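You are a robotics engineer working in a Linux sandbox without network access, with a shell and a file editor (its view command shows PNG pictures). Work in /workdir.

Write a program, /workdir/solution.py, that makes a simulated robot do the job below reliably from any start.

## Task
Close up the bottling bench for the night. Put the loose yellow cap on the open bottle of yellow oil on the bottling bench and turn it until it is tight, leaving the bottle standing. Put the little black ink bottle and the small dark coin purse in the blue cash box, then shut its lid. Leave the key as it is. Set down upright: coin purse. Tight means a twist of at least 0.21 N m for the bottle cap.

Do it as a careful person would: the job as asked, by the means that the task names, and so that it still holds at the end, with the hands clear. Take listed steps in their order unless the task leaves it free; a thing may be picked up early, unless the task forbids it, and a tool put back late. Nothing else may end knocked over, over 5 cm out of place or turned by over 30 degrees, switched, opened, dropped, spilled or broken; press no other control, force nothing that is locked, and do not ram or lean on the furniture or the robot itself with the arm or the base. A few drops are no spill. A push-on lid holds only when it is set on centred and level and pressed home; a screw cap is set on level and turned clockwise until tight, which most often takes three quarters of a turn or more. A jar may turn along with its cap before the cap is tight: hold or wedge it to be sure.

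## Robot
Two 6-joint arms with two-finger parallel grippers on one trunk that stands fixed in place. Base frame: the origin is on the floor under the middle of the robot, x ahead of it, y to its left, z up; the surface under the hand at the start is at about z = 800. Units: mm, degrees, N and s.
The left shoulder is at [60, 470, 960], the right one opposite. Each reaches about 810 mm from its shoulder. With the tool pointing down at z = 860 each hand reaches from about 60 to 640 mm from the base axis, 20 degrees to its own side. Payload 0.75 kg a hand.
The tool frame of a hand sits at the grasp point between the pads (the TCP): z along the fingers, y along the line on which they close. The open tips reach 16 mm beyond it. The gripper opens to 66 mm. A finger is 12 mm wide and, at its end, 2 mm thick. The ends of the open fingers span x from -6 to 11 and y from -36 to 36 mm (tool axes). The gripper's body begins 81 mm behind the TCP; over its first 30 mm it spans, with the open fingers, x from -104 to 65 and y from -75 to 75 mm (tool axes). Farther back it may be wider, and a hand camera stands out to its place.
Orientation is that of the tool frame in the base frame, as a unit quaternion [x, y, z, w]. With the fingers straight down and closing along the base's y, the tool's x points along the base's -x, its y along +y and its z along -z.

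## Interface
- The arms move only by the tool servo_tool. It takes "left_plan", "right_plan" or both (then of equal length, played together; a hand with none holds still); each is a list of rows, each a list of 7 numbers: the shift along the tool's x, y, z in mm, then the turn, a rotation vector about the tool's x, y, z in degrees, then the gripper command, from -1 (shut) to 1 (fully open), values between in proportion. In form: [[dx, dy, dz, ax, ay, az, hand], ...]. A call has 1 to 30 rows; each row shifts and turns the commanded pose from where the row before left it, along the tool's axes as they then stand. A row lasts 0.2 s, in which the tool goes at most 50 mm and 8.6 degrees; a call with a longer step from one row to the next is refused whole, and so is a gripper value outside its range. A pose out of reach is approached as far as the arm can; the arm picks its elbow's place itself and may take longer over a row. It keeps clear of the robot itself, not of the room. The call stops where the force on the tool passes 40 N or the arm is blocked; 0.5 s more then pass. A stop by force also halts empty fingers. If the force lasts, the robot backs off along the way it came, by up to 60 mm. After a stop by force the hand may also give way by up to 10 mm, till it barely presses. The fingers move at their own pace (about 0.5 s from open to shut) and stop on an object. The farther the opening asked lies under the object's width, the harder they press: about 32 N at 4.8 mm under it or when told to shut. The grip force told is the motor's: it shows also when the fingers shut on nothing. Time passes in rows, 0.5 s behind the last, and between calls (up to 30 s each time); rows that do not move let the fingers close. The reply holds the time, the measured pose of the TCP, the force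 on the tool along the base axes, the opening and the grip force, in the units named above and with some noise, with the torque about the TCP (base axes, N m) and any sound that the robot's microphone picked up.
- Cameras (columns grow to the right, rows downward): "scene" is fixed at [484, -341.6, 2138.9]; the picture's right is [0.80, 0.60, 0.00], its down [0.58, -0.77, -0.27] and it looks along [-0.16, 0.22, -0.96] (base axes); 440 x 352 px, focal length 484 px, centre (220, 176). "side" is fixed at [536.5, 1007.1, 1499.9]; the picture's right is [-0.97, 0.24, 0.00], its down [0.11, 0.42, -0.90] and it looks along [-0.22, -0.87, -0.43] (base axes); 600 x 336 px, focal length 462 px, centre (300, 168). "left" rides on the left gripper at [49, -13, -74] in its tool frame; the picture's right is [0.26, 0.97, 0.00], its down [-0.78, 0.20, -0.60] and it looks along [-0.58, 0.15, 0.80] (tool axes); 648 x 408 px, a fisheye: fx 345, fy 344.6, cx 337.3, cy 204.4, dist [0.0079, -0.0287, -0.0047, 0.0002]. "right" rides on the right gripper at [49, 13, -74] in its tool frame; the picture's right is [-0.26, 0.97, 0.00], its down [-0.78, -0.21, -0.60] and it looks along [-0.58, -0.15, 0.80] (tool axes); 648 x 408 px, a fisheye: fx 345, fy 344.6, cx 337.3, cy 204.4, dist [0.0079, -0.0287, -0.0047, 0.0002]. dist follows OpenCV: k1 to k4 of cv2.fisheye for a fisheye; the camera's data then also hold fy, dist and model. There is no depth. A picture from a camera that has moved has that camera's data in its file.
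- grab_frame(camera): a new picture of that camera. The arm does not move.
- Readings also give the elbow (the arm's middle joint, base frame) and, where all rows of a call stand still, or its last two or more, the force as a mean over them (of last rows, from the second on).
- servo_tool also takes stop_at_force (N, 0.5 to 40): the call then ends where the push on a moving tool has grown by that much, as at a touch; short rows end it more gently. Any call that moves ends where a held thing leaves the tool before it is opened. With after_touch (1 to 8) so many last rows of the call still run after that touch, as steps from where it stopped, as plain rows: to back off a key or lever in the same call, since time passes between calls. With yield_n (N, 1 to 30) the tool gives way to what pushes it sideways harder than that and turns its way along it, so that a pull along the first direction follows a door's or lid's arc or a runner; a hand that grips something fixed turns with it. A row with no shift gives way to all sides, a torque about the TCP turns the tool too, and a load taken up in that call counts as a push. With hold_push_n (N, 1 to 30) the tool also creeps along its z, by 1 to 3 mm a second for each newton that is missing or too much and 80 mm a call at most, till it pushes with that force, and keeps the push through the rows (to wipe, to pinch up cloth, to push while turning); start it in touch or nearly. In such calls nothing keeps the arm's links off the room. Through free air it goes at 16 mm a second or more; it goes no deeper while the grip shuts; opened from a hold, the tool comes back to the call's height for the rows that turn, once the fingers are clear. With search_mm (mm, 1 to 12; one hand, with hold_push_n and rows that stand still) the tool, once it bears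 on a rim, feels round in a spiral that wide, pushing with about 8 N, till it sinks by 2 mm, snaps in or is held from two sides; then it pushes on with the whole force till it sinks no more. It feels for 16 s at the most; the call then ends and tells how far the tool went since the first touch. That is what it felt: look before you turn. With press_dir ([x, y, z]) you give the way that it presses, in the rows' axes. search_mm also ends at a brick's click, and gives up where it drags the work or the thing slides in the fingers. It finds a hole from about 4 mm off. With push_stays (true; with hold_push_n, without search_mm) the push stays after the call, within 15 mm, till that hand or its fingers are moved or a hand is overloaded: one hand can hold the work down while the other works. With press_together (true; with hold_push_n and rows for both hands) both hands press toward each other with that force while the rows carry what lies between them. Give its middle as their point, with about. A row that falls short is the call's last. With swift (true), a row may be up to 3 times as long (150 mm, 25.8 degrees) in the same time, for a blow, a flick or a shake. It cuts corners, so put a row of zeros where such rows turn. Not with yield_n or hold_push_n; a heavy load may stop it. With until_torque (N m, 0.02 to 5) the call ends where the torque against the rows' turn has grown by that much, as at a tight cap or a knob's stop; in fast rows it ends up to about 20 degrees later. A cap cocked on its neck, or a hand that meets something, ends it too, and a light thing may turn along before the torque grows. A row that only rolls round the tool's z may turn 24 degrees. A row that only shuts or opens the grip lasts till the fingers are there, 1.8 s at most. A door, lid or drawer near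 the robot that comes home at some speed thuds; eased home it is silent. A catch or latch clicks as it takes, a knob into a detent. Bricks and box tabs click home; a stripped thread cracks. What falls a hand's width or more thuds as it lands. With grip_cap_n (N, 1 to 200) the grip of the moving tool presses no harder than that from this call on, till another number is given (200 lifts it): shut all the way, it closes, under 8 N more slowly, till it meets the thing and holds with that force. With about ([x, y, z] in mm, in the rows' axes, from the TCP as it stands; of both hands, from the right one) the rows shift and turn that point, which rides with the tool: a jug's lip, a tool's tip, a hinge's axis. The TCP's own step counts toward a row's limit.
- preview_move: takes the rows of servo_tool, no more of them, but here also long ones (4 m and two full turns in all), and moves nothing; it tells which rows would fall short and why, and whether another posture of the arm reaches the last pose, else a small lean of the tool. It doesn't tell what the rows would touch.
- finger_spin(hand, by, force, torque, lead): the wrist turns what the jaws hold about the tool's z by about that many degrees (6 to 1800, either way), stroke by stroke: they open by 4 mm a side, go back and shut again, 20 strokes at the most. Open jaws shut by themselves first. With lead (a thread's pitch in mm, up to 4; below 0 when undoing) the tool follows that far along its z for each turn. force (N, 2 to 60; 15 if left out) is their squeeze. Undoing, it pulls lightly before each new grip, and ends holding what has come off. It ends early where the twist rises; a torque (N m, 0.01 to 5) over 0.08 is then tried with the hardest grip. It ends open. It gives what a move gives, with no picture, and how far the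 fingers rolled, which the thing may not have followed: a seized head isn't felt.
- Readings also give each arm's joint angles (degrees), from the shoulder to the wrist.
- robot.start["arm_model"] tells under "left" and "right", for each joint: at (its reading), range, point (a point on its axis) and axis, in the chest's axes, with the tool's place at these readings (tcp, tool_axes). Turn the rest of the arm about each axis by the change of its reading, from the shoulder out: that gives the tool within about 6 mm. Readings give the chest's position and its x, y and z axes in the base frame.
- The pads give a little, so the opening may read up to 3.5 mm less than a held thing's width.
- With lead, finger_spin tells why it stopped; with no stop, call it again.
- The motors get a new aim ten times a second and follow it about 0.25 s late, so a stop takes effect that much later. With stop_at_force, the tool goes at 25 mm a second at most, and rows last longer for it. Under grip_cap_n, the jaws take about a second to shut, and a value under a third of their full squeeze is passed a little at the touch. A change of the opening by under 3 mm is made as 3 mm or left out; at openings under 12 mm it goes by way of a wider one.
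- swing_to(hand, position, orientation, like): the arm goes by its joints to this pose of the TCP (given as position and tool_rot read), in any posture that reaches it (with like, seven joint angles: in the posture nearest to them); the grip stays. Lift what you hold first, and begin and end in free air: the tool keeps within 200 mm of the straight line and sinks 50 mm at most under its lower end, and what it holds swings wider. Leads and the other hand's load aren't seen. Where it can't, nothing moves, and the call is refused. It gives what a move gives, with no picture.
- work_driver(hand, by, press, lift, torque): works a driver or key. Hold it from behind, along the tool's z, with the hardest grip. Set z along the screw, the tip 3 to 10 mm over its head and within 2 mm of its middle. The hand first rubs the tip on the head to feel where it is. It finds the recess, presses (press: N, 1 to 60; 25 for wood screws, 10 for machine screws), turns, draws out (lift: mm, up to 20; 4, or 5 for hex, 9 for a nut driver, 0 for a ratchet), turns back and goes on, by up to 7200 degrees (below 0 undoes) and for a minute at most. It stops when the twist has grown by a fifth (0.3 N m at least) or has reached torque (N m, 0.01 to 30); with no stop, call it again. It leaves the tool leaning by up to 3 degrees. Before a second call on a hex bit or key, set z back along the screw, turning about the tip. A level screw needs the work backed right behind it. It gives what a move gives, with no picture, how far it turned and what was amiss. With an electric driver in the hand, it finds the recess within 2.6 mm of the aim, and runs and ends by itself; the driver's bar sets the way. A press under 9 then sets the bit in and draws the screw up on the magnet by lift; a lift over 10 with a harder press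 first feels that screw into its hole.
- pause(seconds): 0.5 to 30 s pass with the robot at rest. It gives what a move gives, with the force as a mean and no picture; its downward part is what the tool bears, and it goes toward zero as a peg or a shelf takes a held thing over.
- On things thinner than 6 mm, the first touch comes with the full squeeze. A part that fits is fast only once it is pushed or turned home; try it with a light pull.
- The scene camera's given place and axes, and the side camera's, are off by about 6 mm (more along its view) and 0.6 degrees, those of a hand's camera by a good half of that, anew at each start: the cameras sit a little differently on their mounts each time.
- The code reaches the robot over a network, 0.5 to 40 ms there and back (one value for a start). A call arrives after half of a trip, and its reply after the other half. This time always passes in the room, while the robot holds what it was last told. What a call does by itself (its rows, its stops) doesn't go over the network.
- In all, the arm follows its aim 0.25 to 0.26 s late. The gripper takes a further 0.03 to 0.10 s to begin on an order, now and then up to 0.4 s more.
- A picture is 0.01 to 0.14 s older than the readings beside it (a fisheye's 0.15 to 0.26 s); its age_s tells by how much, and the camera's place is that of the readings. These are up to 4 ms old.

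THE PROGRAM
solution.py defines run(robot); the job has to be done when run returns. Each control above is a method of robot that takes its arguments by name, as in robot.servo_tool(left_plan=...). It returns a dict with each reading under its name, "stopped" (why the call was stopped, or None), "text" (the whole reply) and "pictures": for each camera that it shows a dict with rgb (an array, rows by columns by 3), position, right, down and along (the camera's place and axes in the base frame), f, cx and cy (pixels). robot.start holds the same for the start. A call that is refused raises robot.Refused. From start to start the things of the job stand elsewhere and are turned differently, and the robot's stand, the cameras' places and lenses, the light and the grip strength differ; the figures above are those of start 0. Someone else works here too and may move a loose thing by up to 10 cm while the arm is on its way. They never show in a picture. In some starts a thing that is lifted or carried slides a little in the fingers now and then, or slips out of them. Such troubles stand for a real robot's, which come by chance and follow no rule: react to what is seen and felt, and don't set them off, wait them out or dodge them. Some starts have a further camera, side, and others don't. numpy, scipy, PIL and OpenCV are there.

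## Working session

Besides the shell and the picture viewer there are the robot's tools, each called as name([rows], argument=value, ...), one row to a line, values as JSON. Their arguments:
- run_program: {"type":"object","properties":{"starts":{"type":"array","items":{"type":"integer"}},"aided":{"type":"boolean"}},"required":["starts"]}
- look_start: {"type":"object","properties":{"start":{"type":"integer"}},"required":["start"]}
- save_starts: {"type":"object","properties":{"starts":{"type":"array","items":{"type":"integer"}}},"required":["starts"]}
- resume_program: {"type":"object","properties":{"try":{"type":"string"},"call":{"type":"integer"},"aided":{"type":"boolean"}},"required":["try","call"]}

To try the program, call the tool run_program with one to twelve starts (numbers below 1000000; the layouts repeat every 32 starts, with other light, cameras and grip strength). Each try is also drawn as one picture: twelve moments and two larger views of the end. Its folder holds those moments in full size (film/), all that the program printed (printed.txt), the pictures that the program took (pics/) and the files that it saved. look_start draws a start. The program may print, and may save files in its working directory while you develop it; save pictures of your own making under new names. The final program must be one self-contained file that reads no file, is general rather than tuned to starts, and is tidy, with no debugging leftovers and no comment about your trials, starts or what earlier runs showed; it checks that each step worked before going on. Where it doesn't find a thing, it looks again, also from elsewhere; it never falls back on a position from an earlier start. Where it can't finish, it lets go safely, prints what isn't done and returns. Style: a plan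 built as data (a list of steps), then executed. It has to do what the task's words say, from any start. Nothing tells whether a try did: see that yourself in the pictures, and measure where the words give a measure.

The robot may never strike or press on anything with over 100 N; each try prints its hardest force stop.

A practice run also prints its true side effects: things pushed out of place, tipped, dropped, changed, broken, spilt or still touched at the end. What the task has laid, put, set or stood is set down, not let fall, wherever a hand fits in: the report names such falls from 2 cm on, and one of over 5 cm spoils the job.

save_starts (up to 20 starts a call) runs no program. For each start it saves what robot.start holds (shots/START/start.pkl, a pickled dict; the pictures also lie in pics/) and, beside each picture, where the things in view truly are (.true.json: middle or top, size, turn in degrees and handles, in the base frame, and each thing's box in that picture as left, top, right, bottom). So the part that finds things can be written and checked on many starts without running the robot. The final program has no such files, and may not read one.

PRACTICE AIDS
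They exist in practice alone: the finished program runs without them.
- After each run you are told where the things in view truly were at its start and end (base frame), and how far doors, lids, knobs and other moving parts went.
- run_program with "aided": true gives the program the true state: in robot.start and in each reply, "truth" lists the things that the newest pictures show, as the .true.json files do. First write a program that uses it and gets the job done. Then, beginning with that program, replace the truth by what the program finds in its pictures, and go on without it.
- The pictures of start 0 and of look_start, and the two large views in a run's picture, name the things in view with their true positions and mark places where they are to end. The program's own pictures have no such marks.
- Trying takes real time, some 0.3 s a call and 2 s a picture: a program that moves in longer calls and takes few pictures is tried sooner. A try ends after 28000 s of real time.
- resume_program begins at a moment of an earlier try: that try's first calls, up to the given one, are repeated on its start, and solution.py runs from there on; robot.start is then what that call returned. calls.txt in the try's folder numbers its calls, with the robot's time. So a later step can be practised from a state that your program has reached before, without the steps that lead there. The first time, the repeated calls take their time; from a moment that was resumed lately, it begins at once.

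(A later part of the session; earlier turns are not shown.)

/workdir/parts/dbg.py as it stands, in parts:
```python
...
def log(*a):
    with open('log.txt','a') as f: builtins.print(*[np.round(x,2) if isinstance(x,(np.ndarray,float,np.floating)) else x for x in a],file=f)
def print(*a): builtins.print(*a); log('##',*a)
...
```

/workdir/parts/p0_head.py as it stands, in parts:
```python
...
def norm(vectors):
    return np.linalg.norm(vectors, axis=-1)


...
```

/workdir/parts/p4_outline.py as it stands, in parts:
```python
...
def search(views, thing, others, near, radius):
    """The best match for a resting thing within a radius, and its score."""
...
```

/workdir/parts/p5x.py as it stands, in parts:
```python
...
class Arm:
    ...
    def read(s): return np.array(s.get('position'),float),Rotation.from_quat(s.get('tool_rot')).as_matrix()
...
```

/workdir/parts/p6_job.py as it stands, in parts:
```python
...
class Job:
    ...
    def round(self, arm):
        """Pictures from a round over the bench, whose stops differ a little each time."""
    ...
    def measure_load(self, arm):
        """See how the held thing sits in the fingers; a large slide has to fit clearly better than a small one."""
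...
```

run_program(starts=[79,81,82,83])

```text
start 79: the program ran to its end; ended at 623 s after 416 calls; force stops 0; side effects: none; picture: runs/029_start79/film.png
truly, at the start (base frame, mm): oil bottle middle [381.0, -135.0, 912.0], turned 13.0 degrees; coin purse middle [370.0, 232.0, 832.0], turned -140.0 degrees; cash box top [338.0, 61.0, 804.0], turned 174.0 degrees; ink bottle middle [450.0, 230.0, 824.0], turned -90.0 degrees; cash box lid middle [328.0, -25.0, 945.0], turned to 76.0 degrees (shut 0.0, open 105.0); cash box key middle [344.0, 149.0, 830.0], turned to 90.0 degrees (shut 0.0, open 90.0); cash box middle [338.0, 61.0, 829.0], turned 174.0 degrees; lid middle [450.0, 230.0, 845.0], turned -90.0 degrees; bottle cap middle [370.0, -300.0, 807.0], turned -90.0 degrees; plus key middle [542.0, -6.0, 817.0], slid to -0.0 (shut 0.0, open 2.0); equals key middle [542.0, 18.0, 817.0], slid to -0.0 (shut 0.0, open 2.0); 0 key middle [542.0, 42.0, 817.0], slid to -0.0 (shut 0.0, open 2.0); clear key middle [542.0, 66.0, 817.0], slid to -0.0 (shut 0.0, open 2.0); kitchen scale tare button middle [551.0, 162.0, 819.0], slid to -0.0 (shut 0.0, open 2.0); minus key middle [565.0, -6.0, 817.0], slid to -0.0 (shut 0.0, open 2.0); 3 key middle [565.0, 18.0, 817.0], slid to -0.0 (shut 0.0, open 2.0)
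truly, at the end (base frame, mm): oil bottle middle [380.0, -135.0, 912.0], turned -2.0 degrees; coin purse middle [281.0, 92.0, 836.0], turned -82.0 degrees; cash box top [338.0, 61.0, 804.0], turned 174.0 degrees; ink bottle middle [387.0, 75.0, 828.0], turned 35.0 degrees; cash box lid middle [338.0, 62.0, 877.0], turned to -0.0 degrees (shut 0.0, open 105.0); bottle cap middle [590.0, 420.0, 1020.0], turned 30.0 degrees; bottle cap middle [380.0, -135.0, 1020.0], turned -88.0 degrees; empty bottle middle [590.0, 420.0, 912.0], turned 30.0 degrees
truly, parts that move: cash box lid turns from 0 (shut) to 105 (open) degrees: 76 at the start, -0 to 76 on the way, -0 at the end; cash box key turns from 0 (shut) to 90 (open) degrees: 90 at the start, 90 to 90 on the way, 90 at the end; plus key slides from 0 (shut) to 2 (open) mm: -0 at the start, -0 to -0 on the way, -0 at the end; equals key slides from 0 (shut) to 2 (open) mm: -0 at the start, -0 to -0 on the way, -0 at the end; 0 key slides from 0 (shut) to 2 (open) mm: -0 at the start, -0 to -0 on the way, -0 at the end; clear key slides from 0 (shut) to 2 (open) mm: -0 at the start, -0 to -0 on the way, -0 at the end; kitchen scale tare button slides from 0 (shut) to 2 (open) mm: -0 at the start, -0 to -0 on the way, -0 at the end; minus key slides from 0 (shut) to 2 (open) mm: -0 at the start, -0 to -0 on the way, -0 at the end
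The bench is closed up.

start 81: the program ran to its end; ended at 618 s after 398 calls; force stops 0; side effects: none; picture: runs/029_start81/film.png
truly, at the start (base frame, mm): oil bottle middle [514.0, -268.0, 912.0], turned 102.0 degrees; coin purse middle [337.0, 210.0, 832.0], turned 166.0 degrees; cash box top [411.0, -70.0, 804.0], turned 163.0 degrees; ink bottle middle [500.0, 230.0, 824.0], turned -90.0 degrees; cash box lid middle [385.0, -153.0, 945.0], turned to 76.0 degrees (shut 0.0, open 105.0); cash box key middle [434.0, 16.0, 830.0], turned to 90.0 degrees (shut 0.0, open 90.0); cash box middle [411.0, -70.0, 829.0], turned 163.0 degrees; bottle cap middle [420.0, -300.0, 807.0], turned -90.0 degrees; lid middle [500.0, 230.0, 845.0], turned -90.0 degrees; clear key middle [592.0, 66.0, 817.0], slid to -0.0 (shut 0.0, open 2.0); 0 key middle [592.0, 42.0, 817.0], slid to -0.0 (shut 0.0, open 2.0)
truly, at the end (base frame, mm): oil bottle middle [507.0, -271.0, 912.0], turned 77.0 degrees; coin purse middle [364.0, -32.0, 836.0], turned -99.0 degrees; ink bottle middle [428.0, -63.0, 828.0], turned -119.0 degrees; cash box lid middle [411.0, -69.0, 877.0], turned to -0.0 degrees (shut 0.0, open 105.0); bottle cap middle [507.0, -271.0, 1020.0], turned 16.0 degrees; bottle cap middle [640.0, 420.0, 1020.0], turned 30.0 degrees
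truly, parts that move: cash box lid turns from 0 (shut) to 105 (open) degrees: 76 at the start, -0 to 76 on the way, -0 at the end; cash box key turns from 0 (shut) to 90 (open) degrees: 90 at the start, 90 to 90 on the way, 90 at the end; clear key slides from 0 (shut) to 2 (open) mm: -0 at the start, -0 to -0 on the way, -0 at the end; 0 key slides from 0 (shut) to 2 (open) mm: -0 at the start, -0 to -0 on the way, -0 at the end; ink pad lid turns from 0 (shut) to 150 (open) degrees: -0 at the start, -0 to -0 on the way, -0 at the end; kitchen scale tare button slides from 0 (shut) to 2 (open) mm: -0 at the start, -0 to -0 on the way, -0 at the end; 1 key slides from 0 (shut) to 2 (open) mm: -0 at the start, -0 to -0 on the way, -0 at the end; 4 key slides from 0 (shut) to 2 (open) mm: -0 at the start, -0 to -0 on the way, -0 at the end
The bench is closed up.

start 82: the program ran to its end; ended at 594 s after 400 calls; force stops 0; side effects: none; picture: runs/029_start82/film.png
truly, at the start (base frame, mm): oil bottle middle [418.0, -185.0, 912.0], turned -92.0 degrees; coin purse middle [400.0, 206.0, 832.0], turned -111.0 degrees; cash box top [459.0, 66.0, 804.0], turned -179.0 degrees; ink bottle middle [550.0, 230.0, 824.0], turned -90.0 degrees; cash box lid middle [460.0, -21.0, 945.0], turned to 76.0 degrees (shut 0.0, open 105.0); cash box key middle [454.0, 155.0, 830.0], turned to 90.0 degrees (shut 0.0, open 90.0); cash box middle [459.0, 65.0, 829.0], turned -179.0 degrees; lid middle [550.0, 230.0, 845.0], turned -90.0 degrees; bottle cap middle [470.0, -300.0, 807.0], turned -90.0 degrees
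truly, at the end (base frame, mm): oil bottle middle [416.0, -189.0, 912.0], turned -118.0 degrees; coin purse middle [404.0, 89.0, 836.0], turned -91.0 degrees; cash box top [459.0, 66.0, 804.0], turned -179.0 degrees; ink bottle middle [493.0, 90.0, 828.0], turned -87.0 degrees; cash box lid middle [459.0, 67.0, 877.0], turned to -0.0 degrees (shut 0.0, open 105.0); bottle cap middle [416.0, -189.0, 1020.0], turned 139.0 degrees
truly, parts that move: cash box lid turns from 0 (shut) to 105 (open) degrees: 76 at the start, -0 to 76 on the way, -0 at the end; cash box key turns from 0 (shut) to 90 (open) degrees: 90 at the start, 90 to 90 on the way, 90 at the end; ink pad lid turns from 0 (shut) to 150 (open) degrees: -0 at the start, -0 to -0 on the way, -0 at the end; kitchen scale tare button slides from 0 (shut) to 2 (open) mm: -0 at the start, -0 to -0 on the way, -0 at the end; clear key slides from 0 (shut) to 2 (open) mm: -0 at the start, -0 to -0 on the way, -0 at the end; 1 key slides from 0 (shut) to 2 (open) mm: -0 at the start, -0 to -0 on the way, -0 at the end; 0 key slides from 0 (shut) to 2 (open) mm: -0 at the start, -0 to -0 on the way, -0 at the end; 4 key slides from 0 (shut) to 2 (open) mm: -0 at the start, -0 to -0 on the way, -0 at the end
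The bench is closed up.

start 83: the program ran to its end; ended at 703 s after 467 calls; force stops 1, the hardest at 40 N; side effects: none; picture: runs/029_start83/film.png
truly, at the start (base frame, mm): oil bottle middle [459.0, -197.0, 912.0], turned 82.0 degrees; coin purse middle [509.0, 327.0, 832.0], turned 8.0 degrees; cash box top [462.0, -15.0, 804.0], turned -10.0 degrees; ink bottle middle [550.0, 230.0, 824.0], turned -90.0 degrees; cash box lid middle [477.0, 70.0, 945.0], turned to 76.0 degrees (shut 0.0, open 105.0); cash box key middle [451.0, -103.0, 830.0], turned to 90.0 degrees (shut 0.0, open 90.0); cash box middle [462.0, -15.0, 829.0], turned -10.0 degrees; bottle cap middle [470.0, -300.0, 807.0], turned -90.0 degrees; lid middle [550.0, 230.0, 845.0], turned -90.0 degrees
truly, at the end (base frame, mm): oil bottle middle [462.0, -199.0, 912.0], turned 63.0 degrees; coin purse middle [398.0, 12.0, 836.0], turned -46.0 degrees; cash box top [462.0, -16.0, 804.0], turned -9.0 degrees; ink bottle middle [460.0, -30.0, 828.0], turned -104.0 degrees; cash box lid middle [462.0, -17.0, 877.0], turned to -0.0 degrees (shut 0.0, open 105.0); bottle cap middle [462.0, -199.0, 1020.0], turned -137.0 degrees
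truly, parts that move: cash box lid turns from 0 (shut) to 105 (open) degrees: 76 at the start, -0 to 105 on the way, -0 at the end; cash box key turns from 0 (shut) to 90 (open) degrees: 90 at the start, 90 to 90 on the way, 90 at the end; kitchen scale tare button slides from 0 (shut) to 2 (open) mm: -0 at the start, -0 to -0 on the way, -0 at the end; clear key slides from 0 (shut) to 2 (open) mm: -0 at the start, -0 to -0 on the way, -0 at the end; 1 key slides from 0 (shut) to 2 (open) mm: -0 at the start, -0 to -0 on the way, -0 at the end; 0 key slides from 0 (shut) to 2 (open) mm: -0 at the start, -0 to -0 on the way, -0 at the end; 4 key slides from 0 (shut) to 2 (open) mm: -0 at the start, -0 to -0 on the way, -0 at the end; ink pad lid turns from 0 (shut) to 150 (open) degrees: -0 at the start, -0 to -0 on the way, -0 at the end
The bench is closed up.
```

```bash
cd /workdir && cat > t32.py <<'EOF'
# per run: seatings, free turn, final torque, largest slide in fingers, largest surprise in a close look
import re,glob,sys,numpy as np
for d in sorted(sum([glob.glob('runs/'+a+'*') for a in sys.argv[1:]],[])):
    try: L=open(d+'/log.txt').read().split('\n')
    except Exception: continue
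    T=[(int(m[1]),float(m[2])) for l in L if ' twist' in l or '/twist' in l for m in [re.search(r'J6 (\S+) .*Tz (\S+)',l)] if 'relax' not in l]
    t=np.array([x[1] for x in T] or [0]); turn=sum(b[0]-a[0] for a,b in zip(T,T[1:]) if 0<b[0]-a[0]<15 and b[1]<=0.14)
    H=[]; cur=None
    for l in L:
        if 'opt take' in l: cur=l.split('the ')[1].split(' [')[0].split()[0]; 
        m=re.search(r'fit \d+ \S*measure_load.* d \[(.*?)\].*sup (\S+)',l)
        if m: H.append((cur,np.linalg.norm(np.array(m[1].split(),float)),float(m[2])))
    H=[(a[0],round(float((b if b[2]>a[2]+.12 else a)[1]),1),max(a[2],b[2])) for a,b in zip(H[::2],H[1::2])]
    print(d[5:],'necks',sum('  neck' in l for l in L),'turn',turn,'torque',round(np.convolve(t,np.ones(4)/4).max(),3),'slides',[h for h in H if h[1]>2.5 or h[2]<0.6],[l for l in L if l.startswith('cpu')])
EOF
python3 t32.py 026 027 028 029
```

```text
026_start70 necks 1 turn 348 torque 0.332 slides [] ['cpu 228.42']
026_start71 necks 1 turn 341 torque 0.332 slides [('coin', 4.6, 0.86)] ['cpu 166.98']
026_start93 necks 1 turn 342 torque 0.305 slides [] ['cpu 135.98']
026_start94 necks 1 turn 358 torque 0.335 slides [('coin', 5.7, 0.92), ('coin', 7.3, 0.81)] ['cpu 169.61']
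027_start66 necks 2 turn 349 torque 0.335 slides [('bottle', 2.7, 0.99)] ['cpu 138.44']
027_start67 necks 1 turn 338 torque 0.328 slides [('coin', 3.0, 0.64)] ['cpu 127.94']
027_start73 necks 1 turn 340 torque 0.32 slides [] ['cpu 133.93']
027_start74 necks 1 turn 328 torque 0.328 slides [('ink', 2.8, 0.83)] ['cpu 137.16']
028_start75 necks 1 turn 331 torque 0.328 slides [('ink', 3.7, 0.74), ('coin', 3.7, 0.59)] ['cpu 126.67']
028_start76 necks 1 turn 339 torque 0.298 slides [] ['cpu 163.3']
028_start77 necks 1 turn 328 torque 0.328 slides [] ['cpu 122.6']
028_start78 necks 1 turn 339 torque 0.322 slides [] ['cpu 126.98']
029_start79 necks 1 turn 339 torque 0.32 slides [] ['cpu 99.9']
029_start81 necks 1 turn 350 torque 0.318 slides [('ink', 2.6, 1.0), ('coin', 9.2, 0.65)] ['cpu 105.28']
029_start82 necks 1 turn 340 torque 0.312 slides [] ['cpu 92.62']
029_start83 necks 1 turn 331 torque 0.318 slides [('ink', 3.5, 0.95)] ['cpu 106.84']
```

run_program(starts=[84,85,86,87])

```text
start 84: the program ran to its end; ended at 900 s after 600 calls; force stops 0; side effects: none; picture: runs/030_start84/film.png
truly, at the start (base frame, mm): oil bottle middle [534.0, -247.0, 912.0], turned -69.0 degrees; coin purse middle [495.0, 342.0, 832.0], turned -50.0 degrees; cash box top [457.0, 20.0, 804.0], turned 87.0 degrees; ink bottle middle [500.0, 280.0, 824.0], turned -90.0 degrees; cash box lid middle [371.0, 25.0, 945.0], turned to 76.0 degrees (shut 0.0, open 105.0); cash box middle [457.0, 20.0, 829.0], turned 87.0 degrees; lid middle [500.0, 280.0, 845.0], turned -90.0 degrees; cash box key middle [546.0, 19.0, 830.0], turned to 90.0 degrees (shut 0.0, open 90.0); left bay door middle [410.0, -1002.0, 910.0], turned to 168.0 degrees (shut 0.0, open 172.0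)
truly, at the end (base frame, mm): oil bottle middle [537.0, -250.0, 912.0], turned -65.0 degrees; coin purse middle [438.0, 74.0, 836.0], turned -165.0 degrees; cash box top [457.0, 20.0, 804.0], turned 87.0 degrees; ink bottle middle [468.0, 10.0, 828.0], turned 114.0 degrees; cash box lid middle [459.0, 20.0, 877.0], turned to -0.0 degrees (shut 0.0, open 105.0); bottle cap middle [537.0, -250.0, 1020.0], turned -95.0 degrees; bottle cap middle [640.0, 470.0, 1020.0], turned 30.0 degrees
truly, parts that move: cash box lid turns from 0 (shut) to 105 (open) degrees: 76 at the start, -0 to 105 on the way, -0 at the end; cash box key turns from 0 (shut) to 90 (open) degrees: 90 at the start, 90 to 90 on the way, 90 at the end; left bay door turns from 0 (shut) to 172 (open) degrees: 168 at the start, 168 to 168 on the way, 168 at the end; ink pad lid turns from 0 (shut) to 150 (open) degrees: -0 at the start, -0 to -0 on the way, -0 at the end; kitchen scale tare button slides from 0 (shut) to 2 (open) mm: -0 at the start, -0 to -0 on the way, -0 at the end; clear key slides from 0 (shut) to 2 (open) mm: -0 at the start, -0 to -0 on the way, -0 at the end; 0 key slides from 0 (shut) to 2 (open) mm: -0 at the start, -0 to -0 on the way, -0 at the end; 1 key slides from 0 (shut) to 2 (open) mm: -0 at the start, -0 to -0 on the way, -0 at the end
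The bench is closed up.

start 85: the program ran to its end; ended at 694 s after 448 calls; force stops 0; side effects: none; picture: runs/030_start85/film.png
truly, at the start (base frame, mm): oil bottle middle [501.0, -360.0, 912.0], turned 106.0 degrees; coin purse middle [412.0, 262.0, 832.0], turned -41.0 degrees; cash box top [381.0, -35.0, 804.0], turned 81.0 degrees; ink bottle middle [500.0, 230.0, 824.0], turned -90.0 degrees; cash box lid middle [296.0, -21.0, 945.0], turned to 76.0 degrees (shut 0.0, open 105.0); cash box middle [381.0, -35.0, 829.0], turned 81.0 degrees; bottle cap middle [420.0, -300.0, 807.0], turned -90.0 degrees; cash box key middle [469.0, -45.0, 830.0], turned to 90.0 degrees (shut 0.0, open 90.0); lid middle [500.0, 230.0, 845.0], turned -90.0 degrees; clear key middle [592.0, 66.0, 817.0], slid to -0.0 (shut 0.0, open 2.0); 0 key middle [592.0, 42.0, 817.0], slid to -0.0 (shut 0.0, open 2.0); equals key middle [592.0, 18.0, 817.0], slid to -0.0 (shut 0.0, open 2.0); plus key middle [592.0, -6.0, 817.0], slid to -0.0 (shut 0.0, open 2.0)
truly, at the end (base frame, mm): oil bottle middle [499.0, -363.0, 912.0], turned 89.0 degrees; coin purse middle [407.0, 21.0, 836.0], turned 62.0 degrees; cash box top [381.0, -35.0, 804.0], turned 81.0 degrees; ink bottle middle [370.0, -45.0, 828.0], turned -55.0 degrees; cash box lid middle [382.0, -35.0, 877.0], turned to -0.0 degrees (shut 0.0, open 105.0); bottle cap middle [499.0, -363.0, 1020.0], turned 144.0 degrees; bottle cap middle [640.0, 420.0, 1020.0], turned 30.0 degrees
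truly, parts that move: cash box lid turns from 0 (shut) to 105 (open) degrees: 76 at the start, -0 to 105 on the way, -0 at the end; cash box key turns from 0 (shut) to 90 (open) degrees: 90 at the start, 90 to 90 on the way, 90 at the end; clear key slides from 0 (shut) to 2 (open) mm: -0 at the start, -0 to -0 on the way, -0 at the end; 0 key slides from 0 (shut) to 2 (open) mm: -0 at the start, -0 to -0 on the way, -0 at the end; equals key slides from 0 (shut) to 2 (open) mm: -0 at the start, -0 to -0 on the way, -0 at the end; plus key slides from 0 (shut) to 2 (open) mm: -0 at the start, -0 to -0 on the way, -0 at the end; ink pad lid turns from 0 (shut) to 150 (open) degrees: -0 at the start, -0 to -0 on the way, -0 at the end; kitchen scale tare button slides from 0 (shut) to 2 (open) mm: -0 at the start, -0 to -0 on the way, -0 at the end
The bench is closed up.

start 86: the program ran to its end; ended at 716 s after 447 calls; force stops 0; side effects: none; picture: runs/030_start86/film.png
truly, at the start (base frame, mm): oil bottle middle [487.0, -299.0, 912.0], turned -88.0 degrees; coin purse middle [451.0, 293.0, 832.0], turned 8.0 degrees; cash box top [356.0, 18.0, 804.0], turned 46.0 degrees; ink bottle middle [450.0, 230.0, 824.0], turned -90.0 degrees; cash box lid middle [294.0, 78.0, 945.0], turned to 76.0 degrees (shut 0.0, open 105.0); cash box middle [356.0, 18.0, 829.0], turned 46.0 degrees; lid middle [450.0, 230.0, 845.0], turned -90.0 degrees; cash box key middle [423.0, -41.0, 830.0], turned to 90.0 degrees (shut 0.0, open 90.0); clear key middle [542.0, 66.0, 817.0], slid to -0.0 (shut 0.0, open 2.0); 0 key middle [542.0, 42.0, 817.0], slid to -0.0 (shut 0.0, open 2.0); equals key middle [542.0, 18.0, 817.0], slid to -0.0 (shut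 0.0, open 2.0); kitchen scale tare button middle [551.0, 162.0, 819.0], slid to -0.0 (shut 0.0, open 2.0); plus key middle [542.0, -6.0, 817.0], slid to -0.0 (shut 0.0, open 2.0); 1 key middle [565.0, 66.0, 817.0], slid to -0.0 (shut 0.0, open 2.0); 2 key middle [565.0, 42.0, 817.0], slid to -0.0 (shut 0.0, open 2.0); 3 key middle [565.0, 18.0, 817.0], slid to -0.0 (shut 0.0, open 2.0)
truly, at the end (base frame, mm): oil bottle middle [486.0, -300.0, 912.0], turned -98.0 degrees; coin purse middle [352.0, 48.0, 836.0], turned 1.0 degrees; cash box top [354.0, 19.0, 804.0], turned 45.0 degrees; ink bottle middle [300.0, -15.0, 828.0], turned 40.0 degrees; cash box lid middle [355.0, 18.0, 877.0], turned to -0.0 degrees (shut 0.0, open 105.0); bottle cap middle [486.0, -300.0, 1020.0], turned 152.0 degrees; bottle cap middle [590.0, 420.0, 1020.0], turned 30.0 degrees; empty bottle middle [590.0, 420.0, 912.0], turned 30.0 degrees
truly, parts that move: cash box lid turns from 0 (shut) to 105 (open) degrees: 76 at the start, -0 to 105 on the way, -0 at the end; cash box key turns from 0 (shut) to 90 (open) degrees: 90 at the start, 90 to 90 on the way, 90 at the end; clear key slides from 0 (shut) to 2 (open) mm: -0 at the start, -0 to -0 on the way, -0 at the end; 0 key slides from 0 (shut) to 2 (open) mm: -0 at the start, -0 to -0 on the way, -0 at the end; equals key slides from 0 (shut) to 2 (open) mm: -0 at the start, -0 to -0 on the way, -0 at the end; kitchen scale tare button slides from 0 (shut) to 2 (open) mm: -0 at the start, -0 to -0 on the way, -0 at the end; plus key slides from 0 (shut) to 2 (open) mm: -0 at the start, -0 to -0 on the way, -0 at the end; 1 key slides from 0 (shut) to 2 (open) mm: -0 at the start, -0 to -0 on the way, -0 at the end
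The bench is closed up.

start 87: the program ran to its end; ended at 628 s after 420 calls; force stops 1, the hardest at 40 N; side effects: none; picture: runs/030_start87/film.png
truly, at the start (base frame, mm): oil bottle middle [492.0, -294.0, 912.0], turned -26.0 degrees; coin purse middle [325.0, 342.0, 832.0], turned 177.0 degrees; cash box top [395.0, 34.0, 804.0], turned -124.0 degrees; ink bottle middle [500.0, 280.0, 824.0], turned -90.0 degrees; cash box lid middle [467.0, -15.0, 945.0], turned to 76.0 degrees (shut 0.0, open 105.0); cash box key middle [319.0, 80.0, 830.0], turned to 90.0 degrees (shut 0.0, open 90.0); cash box middle [395.0, 34.0, 829.0], turned -124.0 degrees; lid middle [500.0, 280.0, 845.0], turned -90.0 degrees; left bay door middle [410.0, -1002.0, 910.0], turned to 168.0 degrees (shut 0.0, open 172.0)
truly, at the end (base frame, mm): oil bottle middle [492.0, -295.0, 912.0], turned -52.0 degrees; coin purse middle [341.0, -4.0, 836.0], turned 161.0 degrees; cash box top [395.0, 33.0, 804.0], turned -124.0 degrees; ink bottle middle [394.0, 76.0, 828.0], turned 31.0 degrees; cash box lid middle [394.0, 34.0, 877.0], turned to -0.0 degrees (shut 0.0, open 105.0); bottle cap middle [492.0, -295.0, 1020.0], turned -110.0 degrees; bottle cap middle [640.0, 470.0, 1020.0], turned 30.0 degrees
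truly, parts that move: cash box lid turns from 0 (shut) to 105 (open) degrees: 76 at the start, -0 to 76 on the way, -0 at the end; cash box key turns from 0 (shut) to 90 (open) degrees: 90 at the start, 90 to 90 on the way, 90 at the end; left bay door turns from 0 (shut) to 172 (open) degrees: 168 at the start, 168 to 168 on the way, 168 at the end; ink pad lid turns from 0 (shut) to 150 (open) degrees: -0 at the start, -0 to -0 on the way, -0 at the end; kitchen scale tare button slides from 0 (shut) to 2 (open) mm: -0 at the start, -0 to -0 on the way, -0 at the end; clear key slides from 0 (shut) to 2 (open) mm: -0 at the start, -0 to -0 on the way, -0 at the end; 0 key slides from 0 (shut) to 2 (open) mm: -0 at the start, -0 to -0 on the way, -0 at the end; 1 key slides from 0 (shut) to 2 (open) mm: -0 at the start, -0 to -0 on the way, -0 at the end
The bench is closed up.
```

run_program(starts=[88,89,90,91])

```text
start 88: the program ran to its end; ended at 810 s after 474 calls; force stops 0; side effects: none; picture: runs/031_start88/film.png
truly, at the start (base frame, mm): oil bottle middle [493.0, -267.0, 912.0], turned 28.0 degrees; coin purse middle [466.0, 314.0, 832.0], turned 54.0 degrees; cash box top [435.0, -12.0, 804.0], turned 108.0 degrees; ink bottle middle [500.0, 230.0, 824.0], turned -90.0 degrees; cash box lid middle [353.0, -40.0, 945.0], turned to 76.0 degrees (shut 0.0, open 105.0); cash box middle [435.0, -12.0, 829.0], turned 108.0 degrees; lid middle [500.0, 230.0, 845.0], turned -90.0 degrees; cash box key middle [518.0, 20.0, 830.0], turned to 90.0 degrees (shut 0.0, open 90.0)
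truly, at the end (base frame, mm): oil bottle middle [491.0, -267.0, 912.0], turned 11.0 degrees; coin purse middle [409.0, 30.0, 836.0], turned 71.0 degrees; cash box top [435.0, -12.0, 804.0], turned 109.0 degrees; ink bottle middle [435.0, -24.0, 828.0], turned 94.0 degrees; cash box lid middle [436.0, -12.0, 877.0], turned to -0.0 degrees (shut 0.0, open 105.0); bottle cap middle [491.0, -267.0, 1020.0], turned 16.0 degrees; bottle cap middle [640.0, 420.0, 1020.0], turned 30.0 degrees
truly, parts that move: cash box lid turns from 0 (shut) to 105 (open) degrees: 76 at the start, -0 to 105 on the way, -0 at the end; cash box key turns from 0 (shut) to 90 (open) degrees: 90 at the start, 90 to 90 on the way, 90 at the end; ink pad lid turns from 0 (shut) to 150 (open) degrees: -0 at the start, -0 to -0 on the way, -0 at the end; plus key slides from 0 (shut) to 2 (open) mm: -0 at the start, -0 to -0 on the way, -0 at the end; kitchen scale tare button slides from 0 (shut) to 2 (open) mm: -0 at the start, -0 to -0 on the way, -0 at the end; clear key slides from 0 (shut) to 2 (open) mm: -0 at the start, -0 to -0 on the way, -0 at the end; 1 key slides from 0 (shut) to 2 (open) mm: -0 at the start, -0 to -0 on the way, -0 at the end; 0 key slides from 0 (shut) to 2 (open) mm: -0 at the start, -0 to -0 on the way, -0 at the end
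The bench is closed up.

start 89: the program ran to its end; ended at 750 s after 442 calls; force stops 0; side effects: none; picture: runs/031_start89/film.png
truly, at the start (base frame, mm): oil bottle middle [493.0, -281.0, 912.0], turned -106.0 degrees; coin purse middle [483.0, 383.0, 832.0], turned 98.0 degrees; cash box top [428.0, 54.0, 804.0], turned 105.0 degrees; ink bottle middle [500.0, 280.0, 824.0], turned -90.0 degrees; cash box lid middle [344.0, 32.0, 945.0], turned to 76.0 degrees (shut 0.0, open 105.0); cash box middle [428.0, 54.0, 829.0], turned 105.0 degrees; cash box key middle [513.0, 80.0, 830.0], turned to 90.0 degrees (shut 0.0, open 90.0); lid middle [500.0, 280.0, 845.0], turned -90.0 degrees; left bay door middle [409.0, -1002.0, 910.0], turned to 168.0 degrees (shut 0.0, open 172.0)
truly, at the end (base frame, mm): oil bottle middle [494.0, -280.0, 912.0], turned -124.0 degrees; coin purse middle [421.0, 113.0, 836.0], turned -22.0 degrees; cash box top [428.0, 54.0, 804.0], turned 105.0 degrees; ink bottle middle [403.0, 32.0, 828.0], turned -180.0 degrees; cash box lid middle [429.0, 54.0, 877.0], turned to -0.0 degrees (shut 0.0, open 105.0); bottle cap middle [494.0, -280.0, 1020.0], turned 27.0 degrees; bottle cap middle [640.0, 470.0, 1020.0], turned 30.0 degrees
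truly, parts that move: cash box lid turns from 0 (shut) to 105 (open) degrees: 76 at the start, -0 to 105 on the way, -0 at the end; cash box key turns from 0 (shut) to 90 (open) degrees: 90 at the start, 90 to 90 on the way, 90 at the end; left bay door turns from 0 (shut) to 172 (open) degrees: 168 at the start, 168 to 168 on the way, 168 at the end; ink pad lid turns from 0 (shut) to 150 (open) degrees: -0 at the start, -0 to -0 on the way, -0 at the end; kitchen scale tare button slides from 0 (shut) to 2 (open) mm: -0 at the start, -0 to -0 on the way, -0 at the end; clear key slides from 0 (shut) to 2 (open) mm: -0 at the start, -0 to -0 on the way, -0 at the end; 0 key slides from 0 (shut) to 2 (open) mm: -0 at the start, -0 to -0 on the way, -0 at the end; 1 key slides from 0 (shut) to 2 (open) mm: -0 at the start, -0 to -0 on the way, -0 at the end
The bench is closed up.

start 90: the program ran to its end; ended at 719 s after 451 calls; force stops 0; side effects: none; picture: runs/031_start90/film.png
truly, at the start (base frame, mm): oil bottle middle [332.0, -139.0, 912.0], turned -93.0 degrees; coin purse middle [427.0, 295.0, 832.0], turned -41.0 degrees; cash box top [362.0, 57.0, 804.0], turned -93.0 degrees; ink bottle middle [500.0, 280.0, 824.0], turned -90.0 degrees; cash box lid middle [448.0, 52.0, 945.0], turned to 76.0 degrees (shut 0.0, open 105.0); cash box key middle [273.0, 58.0, 830.0], turned to 90.0 degrees (shut 0.0, open 90.0); cash box middle [363.0, 57.0, 829.0], turned -93.0 degrees; lid middle [500.0, 280.0, 845.0], turned -90.0 degrees; bottle cap middle [420.0, -250.0, 807.0], turned -90.0 degrees; clear key middle [592.0, 116.0, 817.0], slid to -0.0 (shut 0.0, open 2.0); kitchen scale tare button middle [601.0, 212.0,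 819.0], slid to -0.0 (shut 0.0, open 2.0); 0 key middle [592.0, 92.0, 817.0], slid to -0.0 (shut 0.0, open 2.0); equals key middle [592.0, 68.0, 817.0], slid to -0.0 (shut 0.0, open 2.0); plus key middle [592.0, 44.0, 817.0], slid to -0.0 (shut 0.0, open 2.0); 1 key middle [615.0, 116.0, 817.0], slid to -0.0 (shut 0.0, open 2.0); 2 key middle [615.0, 92.0, 817.0], slid to -0.0 (shut 0.0, open 2.0)
truly, at the end (base frame, mm): oil bottle middle [328.0, -140.0, 912.0], turned -106.0 degrees; coin purse middle [335.0, 1.0, 836.0], turned -12.0 degrees; cash box top [362.0, 57.0, 804.0], turned -93.0 degrees; ink bottle middle [344.0, 102.0, 828.0], turned -100.0 degrees; cash box lid middle [361.0, 57.0, 877.0], turned to -0.0 degrees (shut 0.0, open 105.0); bottle cap middle [328.0, -140.0, 1020.0], turned 147.0 degrees
truly, parts that move: cash box lid turns from 0 (shut) to 105 (open) degrees: 76 at the start, -0 to 76 on the way, -0 at the end; cash box key turns from 0 (shut) to 90 (open) degrees: 90 at the start, 90 to 90 on the way, 90 at the end; clear key slides from 0 (shut) to 2 (open) mm: -0 at the start, -0 to -0 on the way, -0 at the end; kitchen scale tare button slides from 0 (shut) to 2 (open) mm: -0 at the start, -0 to -0 on the way, -0 at the end; 0 key slides from 0 (shut) to 2 (open) mm: -0 at the start, -0 to -0 on the way, -0 at the end; equals key slides from 0 (shut) to 2 (open) mm: -0 at the start, -0 to -0 on the way, -0 at the end; plus key slides from 0 (shut) to 2 (open) mm: -0 at the start, -0 to -0 on the way, -0 at the end; 1 key slides from 0 (shut) to 2 (open) mm: -0 at the start, -0 to -0 on the way, -0 at the end
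The bench is closed up.

start 91: the program ran to its end; ended at 1031 s after 684 calls; force stops 0; side effects: none; picture: runs/031_start91/film.png
truly, at the start (base frame, mm): oil bottle middle [528.0, -232.0, 912.0], turned 88.0 degrees; coin purse middle [361.0, 220.0, 832.0], turned 113.0 degrees; cash box top [413.0, 48.0, 804.0], turned -166.0 degrees; ink bottle middle [500.0, 230.0, 824.0], turned -90.0 degrees; cash box lid middle [434.0, -36.0, 945.0], turned to 76.0 degrees (shut 0.0, open 105.0); cash box key middle [387.0, 133.0, 830.0], turned to 90.0 degrees (shut 0.0, open 90.0); cash box middle [413.0, 47.0, 829.0], turned -166.0 degrees; lid middle [500.0, 230.0, 845.0], turned -90.0 degrees; bottle cap middle [420.0, -300.0, 807.0], turned -90.0 degrees
truly, at the end (base frame, mm): oil bottle middle [529.0, -232.0, 912.0], turned -9.0 degrees; coin purse middle [369.0, 59.0, 836.0], turned 94.0 degrees; cash box top [416.0, 48.0, 804.0], turned -166.0 degrees; ink bottle middle [461.0, 70.0, 828.0], turned -31.0 degrees; cash box lid middle [416.0, 50.0, 877.0], turned to -0.0 degrees (shut 0.0, open 105.0); bottle cap middle [529.0, -232.0, 1020.0], turned 47.0 degrees; bottle cap middle [640.0, 420.0, 1020.0], turned 30.0 degrees
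truly, parts that move: cash box lid turns from 0 (shut) to 105 (open) degrees: 76 at the start, -0 to 76 on the way, -0 at the end; cash box key turns from 0 (shut) to 90 (open) degrees: 90 at the start, 90 to 90 on the way, 90 at the end; ink pad lid turns from 0 (shut) to 150 (open) degrees: -0 at the start, -0 to -0 on the way, -0 at the end; kitchen scale tare button slides from 0 (shut) to 2 (open) mm: -0 at the start, -0 to -0 on the way, -0 at the end; clear key slides from 0 (shut) to 2 (open) mm: -0 at the start, -0 to -0 on the way, -0 at the end; 1 key slides from 0 (shut) to 2 (open) mm: -0 at the start, -0 to -0 on the way, -0 at the end; 0 key slides from 0 (shut) to 2 (open) mm: -0 at the start, -0 to -0 on the way, -0 at the end; 4 key slides from 0 (shut) to 2 (open) mm: -0 at the start, -0 to -0 on the way, -0 at the end
Trying to put the bottle back: the oil bottle is not seen where it should be.
Trying to put the bottle back: the oil bottle is not to be seen.
The bench is closed up.
```

run_program(starts=[92,95,96,101])

```text
start 92: the program ran to its end; ended at 824 s after 554 calls; force stops 0; side effects: none; picture: runs/032_start92/film.png
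truly, at the start (base frame, mm): oil bottle middle [507.0, -162.0, 912.0], turned 61.0 degrees; coin purse middle [386.0, 227.0, 832.0], turned -166.0 degrees; cash box top [405.0, 45.0, 804.0], turned -84.0 degrees; ink bottle middle [500.0, 280.0, 824.0], turned -90.0 degrees; cash box lid middle [491.0, 54.0, 945.0], turned to 76.0 degrees (shut 0.0, open 105.0); cash box key middle [317.0, 32.0, 830.0], turned to 90.0 degrees (shut 0.0, open 90.0); cash box middle [406.0, 45.0, 829.0], turned -84.0 degrees; bottle cap middle [420.0, -250.0, 807.0], turned -90.0 degrees; lid middle [500.0, 280.0, 845.0], turned -90.0 degrees; clear key middle [592.0, 116.0, 817.0], slid to -0.0 (shut 0.0, open 2.0); 0 key middle [592.0, 92.0, 817.0], slid to -0.0 (shut 0.0, open 2.0); equals key middle [592.0, 68.0, 817.0], slid to -0.0 (shut 0.0, open 2.0)
truly, at the end (base frame, mm): oil bottle middle [500.0, -160.0, 912.0], turned 62.0 degrees; coin purse middle [374.0, 105.0, 836.0], turned 173.0 degrees; cash box top [405.0, 45.0, 804.0], turned -84.0 degrees; ink bottle middle [377.0, 1.0, 828.0], turned 98.0 degrees; cash box lid middle [404.0, 45.0, 877.0], turned to -0.0 degrees (shut 0.0, open 105.0); bottle cap middle [640.0, 470.0, 1020.0], turned 30.0 degrees; bottle cap middle [500.0, -160.0, 1020.0], turned 162.0 degrees
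truly, parts that move: cash box lid turns from 0 (shut) to 105 (open) degrees: 76 at the start, -0 to 76 on the way, -0 at the end; cash box key turns from 0 (shut) to 90 (open) degrees: 90 at the start, 90 to 90 on the way, 90 at the end; clear key slides from 0 (shut) to 2 (open) mm: -0 at the start, -0 to -0 on the way, -0 at the end; 0 key slides from 0 (shut) to 2 (open) mm: -0 at the start, -0 to -0 on the way, -0 at the end; equals key slides from 0 (shut) to 2 (open) mm: -0 at the start, -0 to -0 on the way, -0 at the end; ink pad lid turns from 0 (shut) to 150 (open) degrees: -0 at the start, -0 to -0 on the way, -0 at the end; kitchen scale tare button slides from 0 (shut) to 2 (open) mm: -0 at the start, -0 to -0 on the way, -0 at the end; 1 key slides from 0 (shut) to 2 (open) mm: -0 at the start, -0 to -0 on the way, -0 at the end
The bench is closed up.

start 95: the program ran to its end; ended at 762 s after 472 calls; force stops 0; side effects: none; picture: runs/032_start95/film.png
truly, at the start (base frame, mm): oil bottle middle [507.0, -350.0, 912.0], turned 167.0 degrees; coin purse middle [312.0, 213.0, 832.0], turned 115.0 degrees; cash box top [421.0, 8.0, 804.0], turned 95.0 degrees; ink bottle middle [500.0, 230.0, 824.0], turned -90.0 degrees; cash box lid middle [335.0, 0.0, 945.0], turned to 76.0 degrees (shut 0.0, open 105.0); cash box middle [421.0, 8.0, 829.0], turned 95.0 degrees; lid middle [500.0, 230.0, 845.0], turned -90.0 degrees; cash box key middle [509.0, 20.0, 830.0], turned to 90.0 degrees (shut 0.0, open 90.0); bottle cap middle [420.0, -300.0, 807.0], turned -90.0 degrees; clear key middle [592.0, 66.0, 817.0], slid to -0.0 (shut 0.0, open 2.0)
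truly, at the end (base frame, mm): oil bottle middle [504.0, -354.0, 912.0], turned 153.0 degrees; coin purse middle [435.0, 65.0, 836.0], turned 13.0 degrees; cash box top [421.0, 8.0, 804.0], turned 95.0 degrees; ink bottle middle [387.0, 14.0, 828.0], turned 1.0 degrees; cash box lid middle [422.0, 8.0, 877.0], turned to -0.0 degrees (shut 0.0, open 105.0); bottle cap middle [504.0, -354.0, 1020.0], turned 150.0 degrees; bottle cap middle [640.0, 420.0, 1020.0], turned 30.0 degrees
truly, parts that move: cash box lid turns from 0 (shut) to 105 (open) degrees: 76 at the start, -0 to 105 on the way, -0 at the end; cash box key turns from 0 (shut) to 90 (open) degrees: 90 at the start, 90 to 90 on the way, 90 at the end; clear key slides from 0 (shut) to 2 (open) mm: -0 at the start, -0 to -0 on the way, -0 at the end; ink pad lid turns from 0 (shut) to 150 (open) degrees: -0 at the start, -0 to -0 on the way, -0 at the end; kitchen scale tare button slides from 0 (shut) to 2 (open) mm: -0 at the start, -0 to -0 on the way, -0 at the end; 1 key slides from 0 (shut) to 2 (open) mm: -0 at the start, -0 to -0 on the way, -0 at the end; 0 key slides from 0 (shut) to 2 (open) mm: -0 at the start, -0 to -0 on the way, -0 at the end; 4 key slides from 0 (shut) to 2 (open) mm: -0 at the start, -0 to -0 on the way, -0 at the end
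The bench is closed up.

start 96: the program ran to its end; ended at 641 s after 390 calls; force stops 0; side effects: none; picture: runs/032_start96/film.png
truly, at the start (base frame, mm): oil bottle middle [343.0, -203.0, 912.0], turned -93.0 degrees; coin purse middle [278.0, 117.0, 832.0], turned -82.0 degrees; cash box top [410.0, 20.0, 804.0], turned -90.0 degrees; ink bottle middle [450.0, 230.0, 824.0], turned -90.0 degrees; cash box lid middle [497.0, 20.0, 945.0], turned to 76.0 degrees (shut 0.0, open 105.0); cash box key middle [321.0, 16.0, 830.0], turned to 90.0 degrees (shut 0.0, open 90.0); lid middle [450.0, 230.0, 845.0], turned -90.0 degrees; cash box middle [411.0, 20.0, 829.0], turned -90.0 degrees; bottle cap middle [370.0, -300.0, 807.0], turned -90.0 degrees; clear key middle [542.0, 66.0, 817.0], slid to -0.0 (shut 0.0, open 2.0); kitchen scale tare button middle [551.0, 162.0, 819.0], slid to -0.0 (shut 0.0, open 2.0); 0 key middle [542.0, 42.0, 817.0], slid to -0.0 (shut 0.0, open 2.0); plus key middle [542.0, -6.0, 817.0], slid to -0.0 (shut 0.0, open 2.0); equals key middle [542.0, 18.0, 817.0], slid to -0.0 (shut 0.0, open 2.0); 1 key middle [565.0, 66.0, 817.0], slid to -0.0 (shut 0.0, open 2.0); 2 key middle [565.0, 42.0, 817.0], slid to -0.0 (shut 0.0, open 2.0)
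truly, at the end (base frame, mm): oil bottle middle [346.0, -204.0, 912.0], turned -101.0 degrees; coin purse middle [389.0, 84.0, 836.0], turned -25.0 degrees; ink bottle middle [391.0, -21.0, 828.0], turned -20.0 degrees; cash box lid middle [410.0, 20.0, 877.0], turned to -0.0 degrees (shut 0.0, open 105.0); bottle cap middle [346.0, -204.0, 1020.0], turned 155.0 degrees; bottle cap middle [590.0, 420.0, 1020.0], turned 30.0 degrees; empty bottle middle [590.0, 420.0, 912.0], turned 30.0 degrees
truly, parts that move: cash box lid turns from 0 (shut) to 105 (open) degrees: 76 at the start, 0 to 76 on the way, -0 at the end; cash box key turns from 0 (shut) to 90 (open) degrees: 90 at the start, 90 to 90 on the way, 90 at the end; clear key slides from 0 (shut) to 2 (open) mm: -0 at the start, -0 to -0 on the way, -0 at the end; kitchen scale tare button slides from 0 (shut) to 2 (open) mm: -0 at the start, -0 to -0 on the way, -0 at the end; 0 key slides from 0 (shut) to 2 (open) mm: -0 at the start, -0 to -0 on the way, -0 at the end; plus key slides from 0 (shut) to 2 (open) mm: -0 at the start, -0 to -0 on the way, -0 at the end; equals key slides from 0 (shut) to 2 (open) mm: -0 at the start, -0 to -0 on the way, -0 at the end; 1 key slides from 0 (shut) to 2 (open) mm: -0 at the start, -0 to -0 on the way, -0 at the end
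The bench is closed up.

start 101: the program ran to its end; ended at 885 s after 568 calls; force stops 0; side effects: none; picture: runs/032_start101/film.png
truly, at the start (base frame, mm): oil bottle middle [577.0, -212.0, 912.0], turned 162.0 degrees; coin purse middle [477.0, 212.0, 832.0], turned -178.0 degrees; cash box top [433.0, 24.0, 804.0], turned -113.0 degrees; ink bottle middle [550.0, 280.0, 824.0], turned -90.0 degrees; cash box lid middle [513.0, -9.0, 945.0], turned to 76.0 degrees (shut 0.0, open 105.0); cash box key middle [350.0, 54.0, 830.0], turned to 90.0 degrees (shut 0.0, open 90.0); cash box middle [433.0, 24.0, 829.0], turned -113.0 degrees; lid middle [550.0, 280.0, 845.0], turned -90.0 degrees
truly, at the end (base frame, mm): oil bottle middle [579.0, -213.0, 912.0], turned 160.0 degrees; coin purse middle [399.0, -16.0, 836.0], turned -27.0 degrees; cash box top [436.0, 22.0, 804.0], turned -111.0 degrees; ink bottle middle [428.0, 77.0, 828.0], turned 175.0 degrees; cash box lid middle [435.0, 22.0, 877.0], turned to -0.0 degrees (shut 0.0, open 105.0)
truly, parts that move: cash box lid turns from 0 (shut) to 105 (open) degrees: 76 at the start, -0 to 76 on the way, -0 at the end; cash box key turns from 0 (shut) to 90 (open) degrees: 90 at the start, 90 to 90 on the way, 90 at the end; kitchen scale tare button slides from 0 (shut) to 2 (open) mm: -0 at the start, -0 to -0 on the way, -0 at the end; clear key slides from 0 (shut) to 2 (open) mm: -0 at the start, -0 to -0 on the way, -0 at the end; 1 key slides from 0 (shut) to 2 (open) mm: -0 at the start, -0 to -0 on the way, -0 at the end; 0 key slides from 0 (shut) to 2 (open) mm: -0 at the start, -0 to -0 on the way, -0 at the end; 4 key slides from 0 (shut) to 2 (open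) mm: -0 at the start, -0 to -0 on the way, -0 at the end; 2 key slides from 0 (shut) to 2 (open) mm: -0 at the start, -0 to -0 on the way, -0 at the end
The bench is closed up.
```

```bash
cd /workdir && cp -r parts old/parts_032; python3 t32.py 030 031 032 | sed 's/\[.cpu.*//'; grep -E 'STEP|##|(refine|search) oil' runs/031_start91/log.txt | sed -E 's/ +/ /g'; grep -hE '(refine|search) oil' runs/02[6-9]*/log.txt runs/03*/log.txt | awk '{printf "%s ", $NF}'; for k in 'bottle cap' 'coin' 'ink' 'cash' 'capped'; do echo; echo $k; grep -hE "search $k" runs/02[6-9]*/log.txt runs/03*/log.txt | awk '{printf "%s ", $NF}'; done
```

```text
030_start84 necks 1 turn 348 torque 0.33 slides [] 
030_start85 necks 1 turn 340 torque 0.335 slides [('ink', 3.6, 0.84), ('ink', 4.8, 1.0)] 
030_start86 necks 1 turn 322 torque 0.34 slides [('ink', 0.7, 0.56)] 
030_start87 necks 1 turn 333 torque 0.338 slides [('coin', 3.3, 0.71)] 
031_start88 necks 1 turn 348 torque 0.33 slides [] 
031_start89 necks 1 turn 329 torque 0.312 slides [] 
031_start90 necks 2 turn 339 torque 0.328 slides [('coin', 2.5, 0.57)] 
031_start91 necks 1 turn 360 torque 0.322 slides [('ink', 3.2, 0.7)] 
032_start101 necks 1 turn 338 torque 0.32 slides [('coin', 0.6, 0.54)] 
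032_start92 necks 1 turn 339 torque 0.325 slides [] 
032_start95 necks 1 turn 339 torque 0.322 slides [('ink', 2.9, 1.0)] 
032_start96 necks 1 turn 340 torque 0.345 slides [] 
STEP survey 
 search oil bottle [ 525.97 -236.5 800. ] 0 0 149.38 0.49
STEP fetch_bottle 
 refine oil bottle [ 472.26 -225.81 800. ] 150.14 0.47
STEP seat_cap 
STEP tighten_cap 
STEP return_bottle 
 refine oil bottle [ 515.36 -236.65 800. ] 165.68 0.01
## Trying to put the bottle back: the oil bottle is not seen where it should be.
 refine oil bottle [ 530.42 -232.27 800. ] 153.33 0.01
 search oil bottle [ 436.44 -382.81 800. ] 0 0 156.66 0.04
STEP return_bottle 
## Trying to put the bottle back: the oil bottle is not to be seen.
 search oil bottle [ 423.4 -374.44 800. ] 0 0 150.44 0.38
STEP return_bottle 
 refine oil bottle [ 527.08 -236.22 800. ] 149.27 0.5
STEP open_lid 
STEP stow ink bottle coin purse 
STEP stow coin purse 
STEP shut_lid 
STEP empty_hands 
## The bench is closed up.
0.34 0.4 0.43 0.52 0.5 0.51 0.5 0.48 0.54 0.5 0.47 0.49 0.49 0.51 0.39 0.46 0.46 0.41 0.44 0.52 0.51 0.48 0.55 0.47 0.47 0.57 0.58 0.52 0.45 0.47 0.44 0.44 0.42 0.47 0.43 0.48 0.49 0.47 0.01 0.01 0.04 0.38 0.5 0.56 0.43 0.57 0.54 0.57 0.53 0.47 0.46 
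bottle cap
0.74 0.78 0.71 0.68 0.66 0.74 0.68 0.71 0.81 0.72 0.78 0.75 0.71 0.72 0.83 0.79 0.77 0.78 0.8 0.8 0.8 0.76 0.81 0.73 0.05 0.05 0.03 0.78 0.8 0.72 0.71 
coin
0.59 0.71 0.69 0.71 0.81 0.7 0.76 0.79 0.68 0.83 0.79 0.74 0.7 0.71 0.78 0.73 0.74 0.78 0.81 0.71 0.83 0.78 0.78 0.69 0.77 0.73 0.66 0.73 
ink
0.68 0.66 0.67 0.67 0.69 0.65 0.67 0.67 0.68 0.68 0.64 0.64 0.63 0.68 0.74 0.61 0.66 0.65 0.64 0.68 0.7 0.7 0.68 0.63 0.7 0.67 0.68 0.7 
cash
0.74 0.78 0.75 0.66 0.72 0.67 0.78 0.64 0.68 0.75 0.77 0.75 0.68 0.78 0.72 0.67 0.75 0.71 0.72 0.7 0.75 0.76 0.64 0.72 0.75 0.71 0.72 0.71 
capped
0.8 0.81 0.81 0.84 0.73 0.78 0.74 0.83 0.77 0.79 0.74 0.77 0.79 0.82 0.78 0.73 0.79 0.79 0.56 0.8 0.82 0.8 0.83 0.5 0.79 0.82 0.8 0.84 
```

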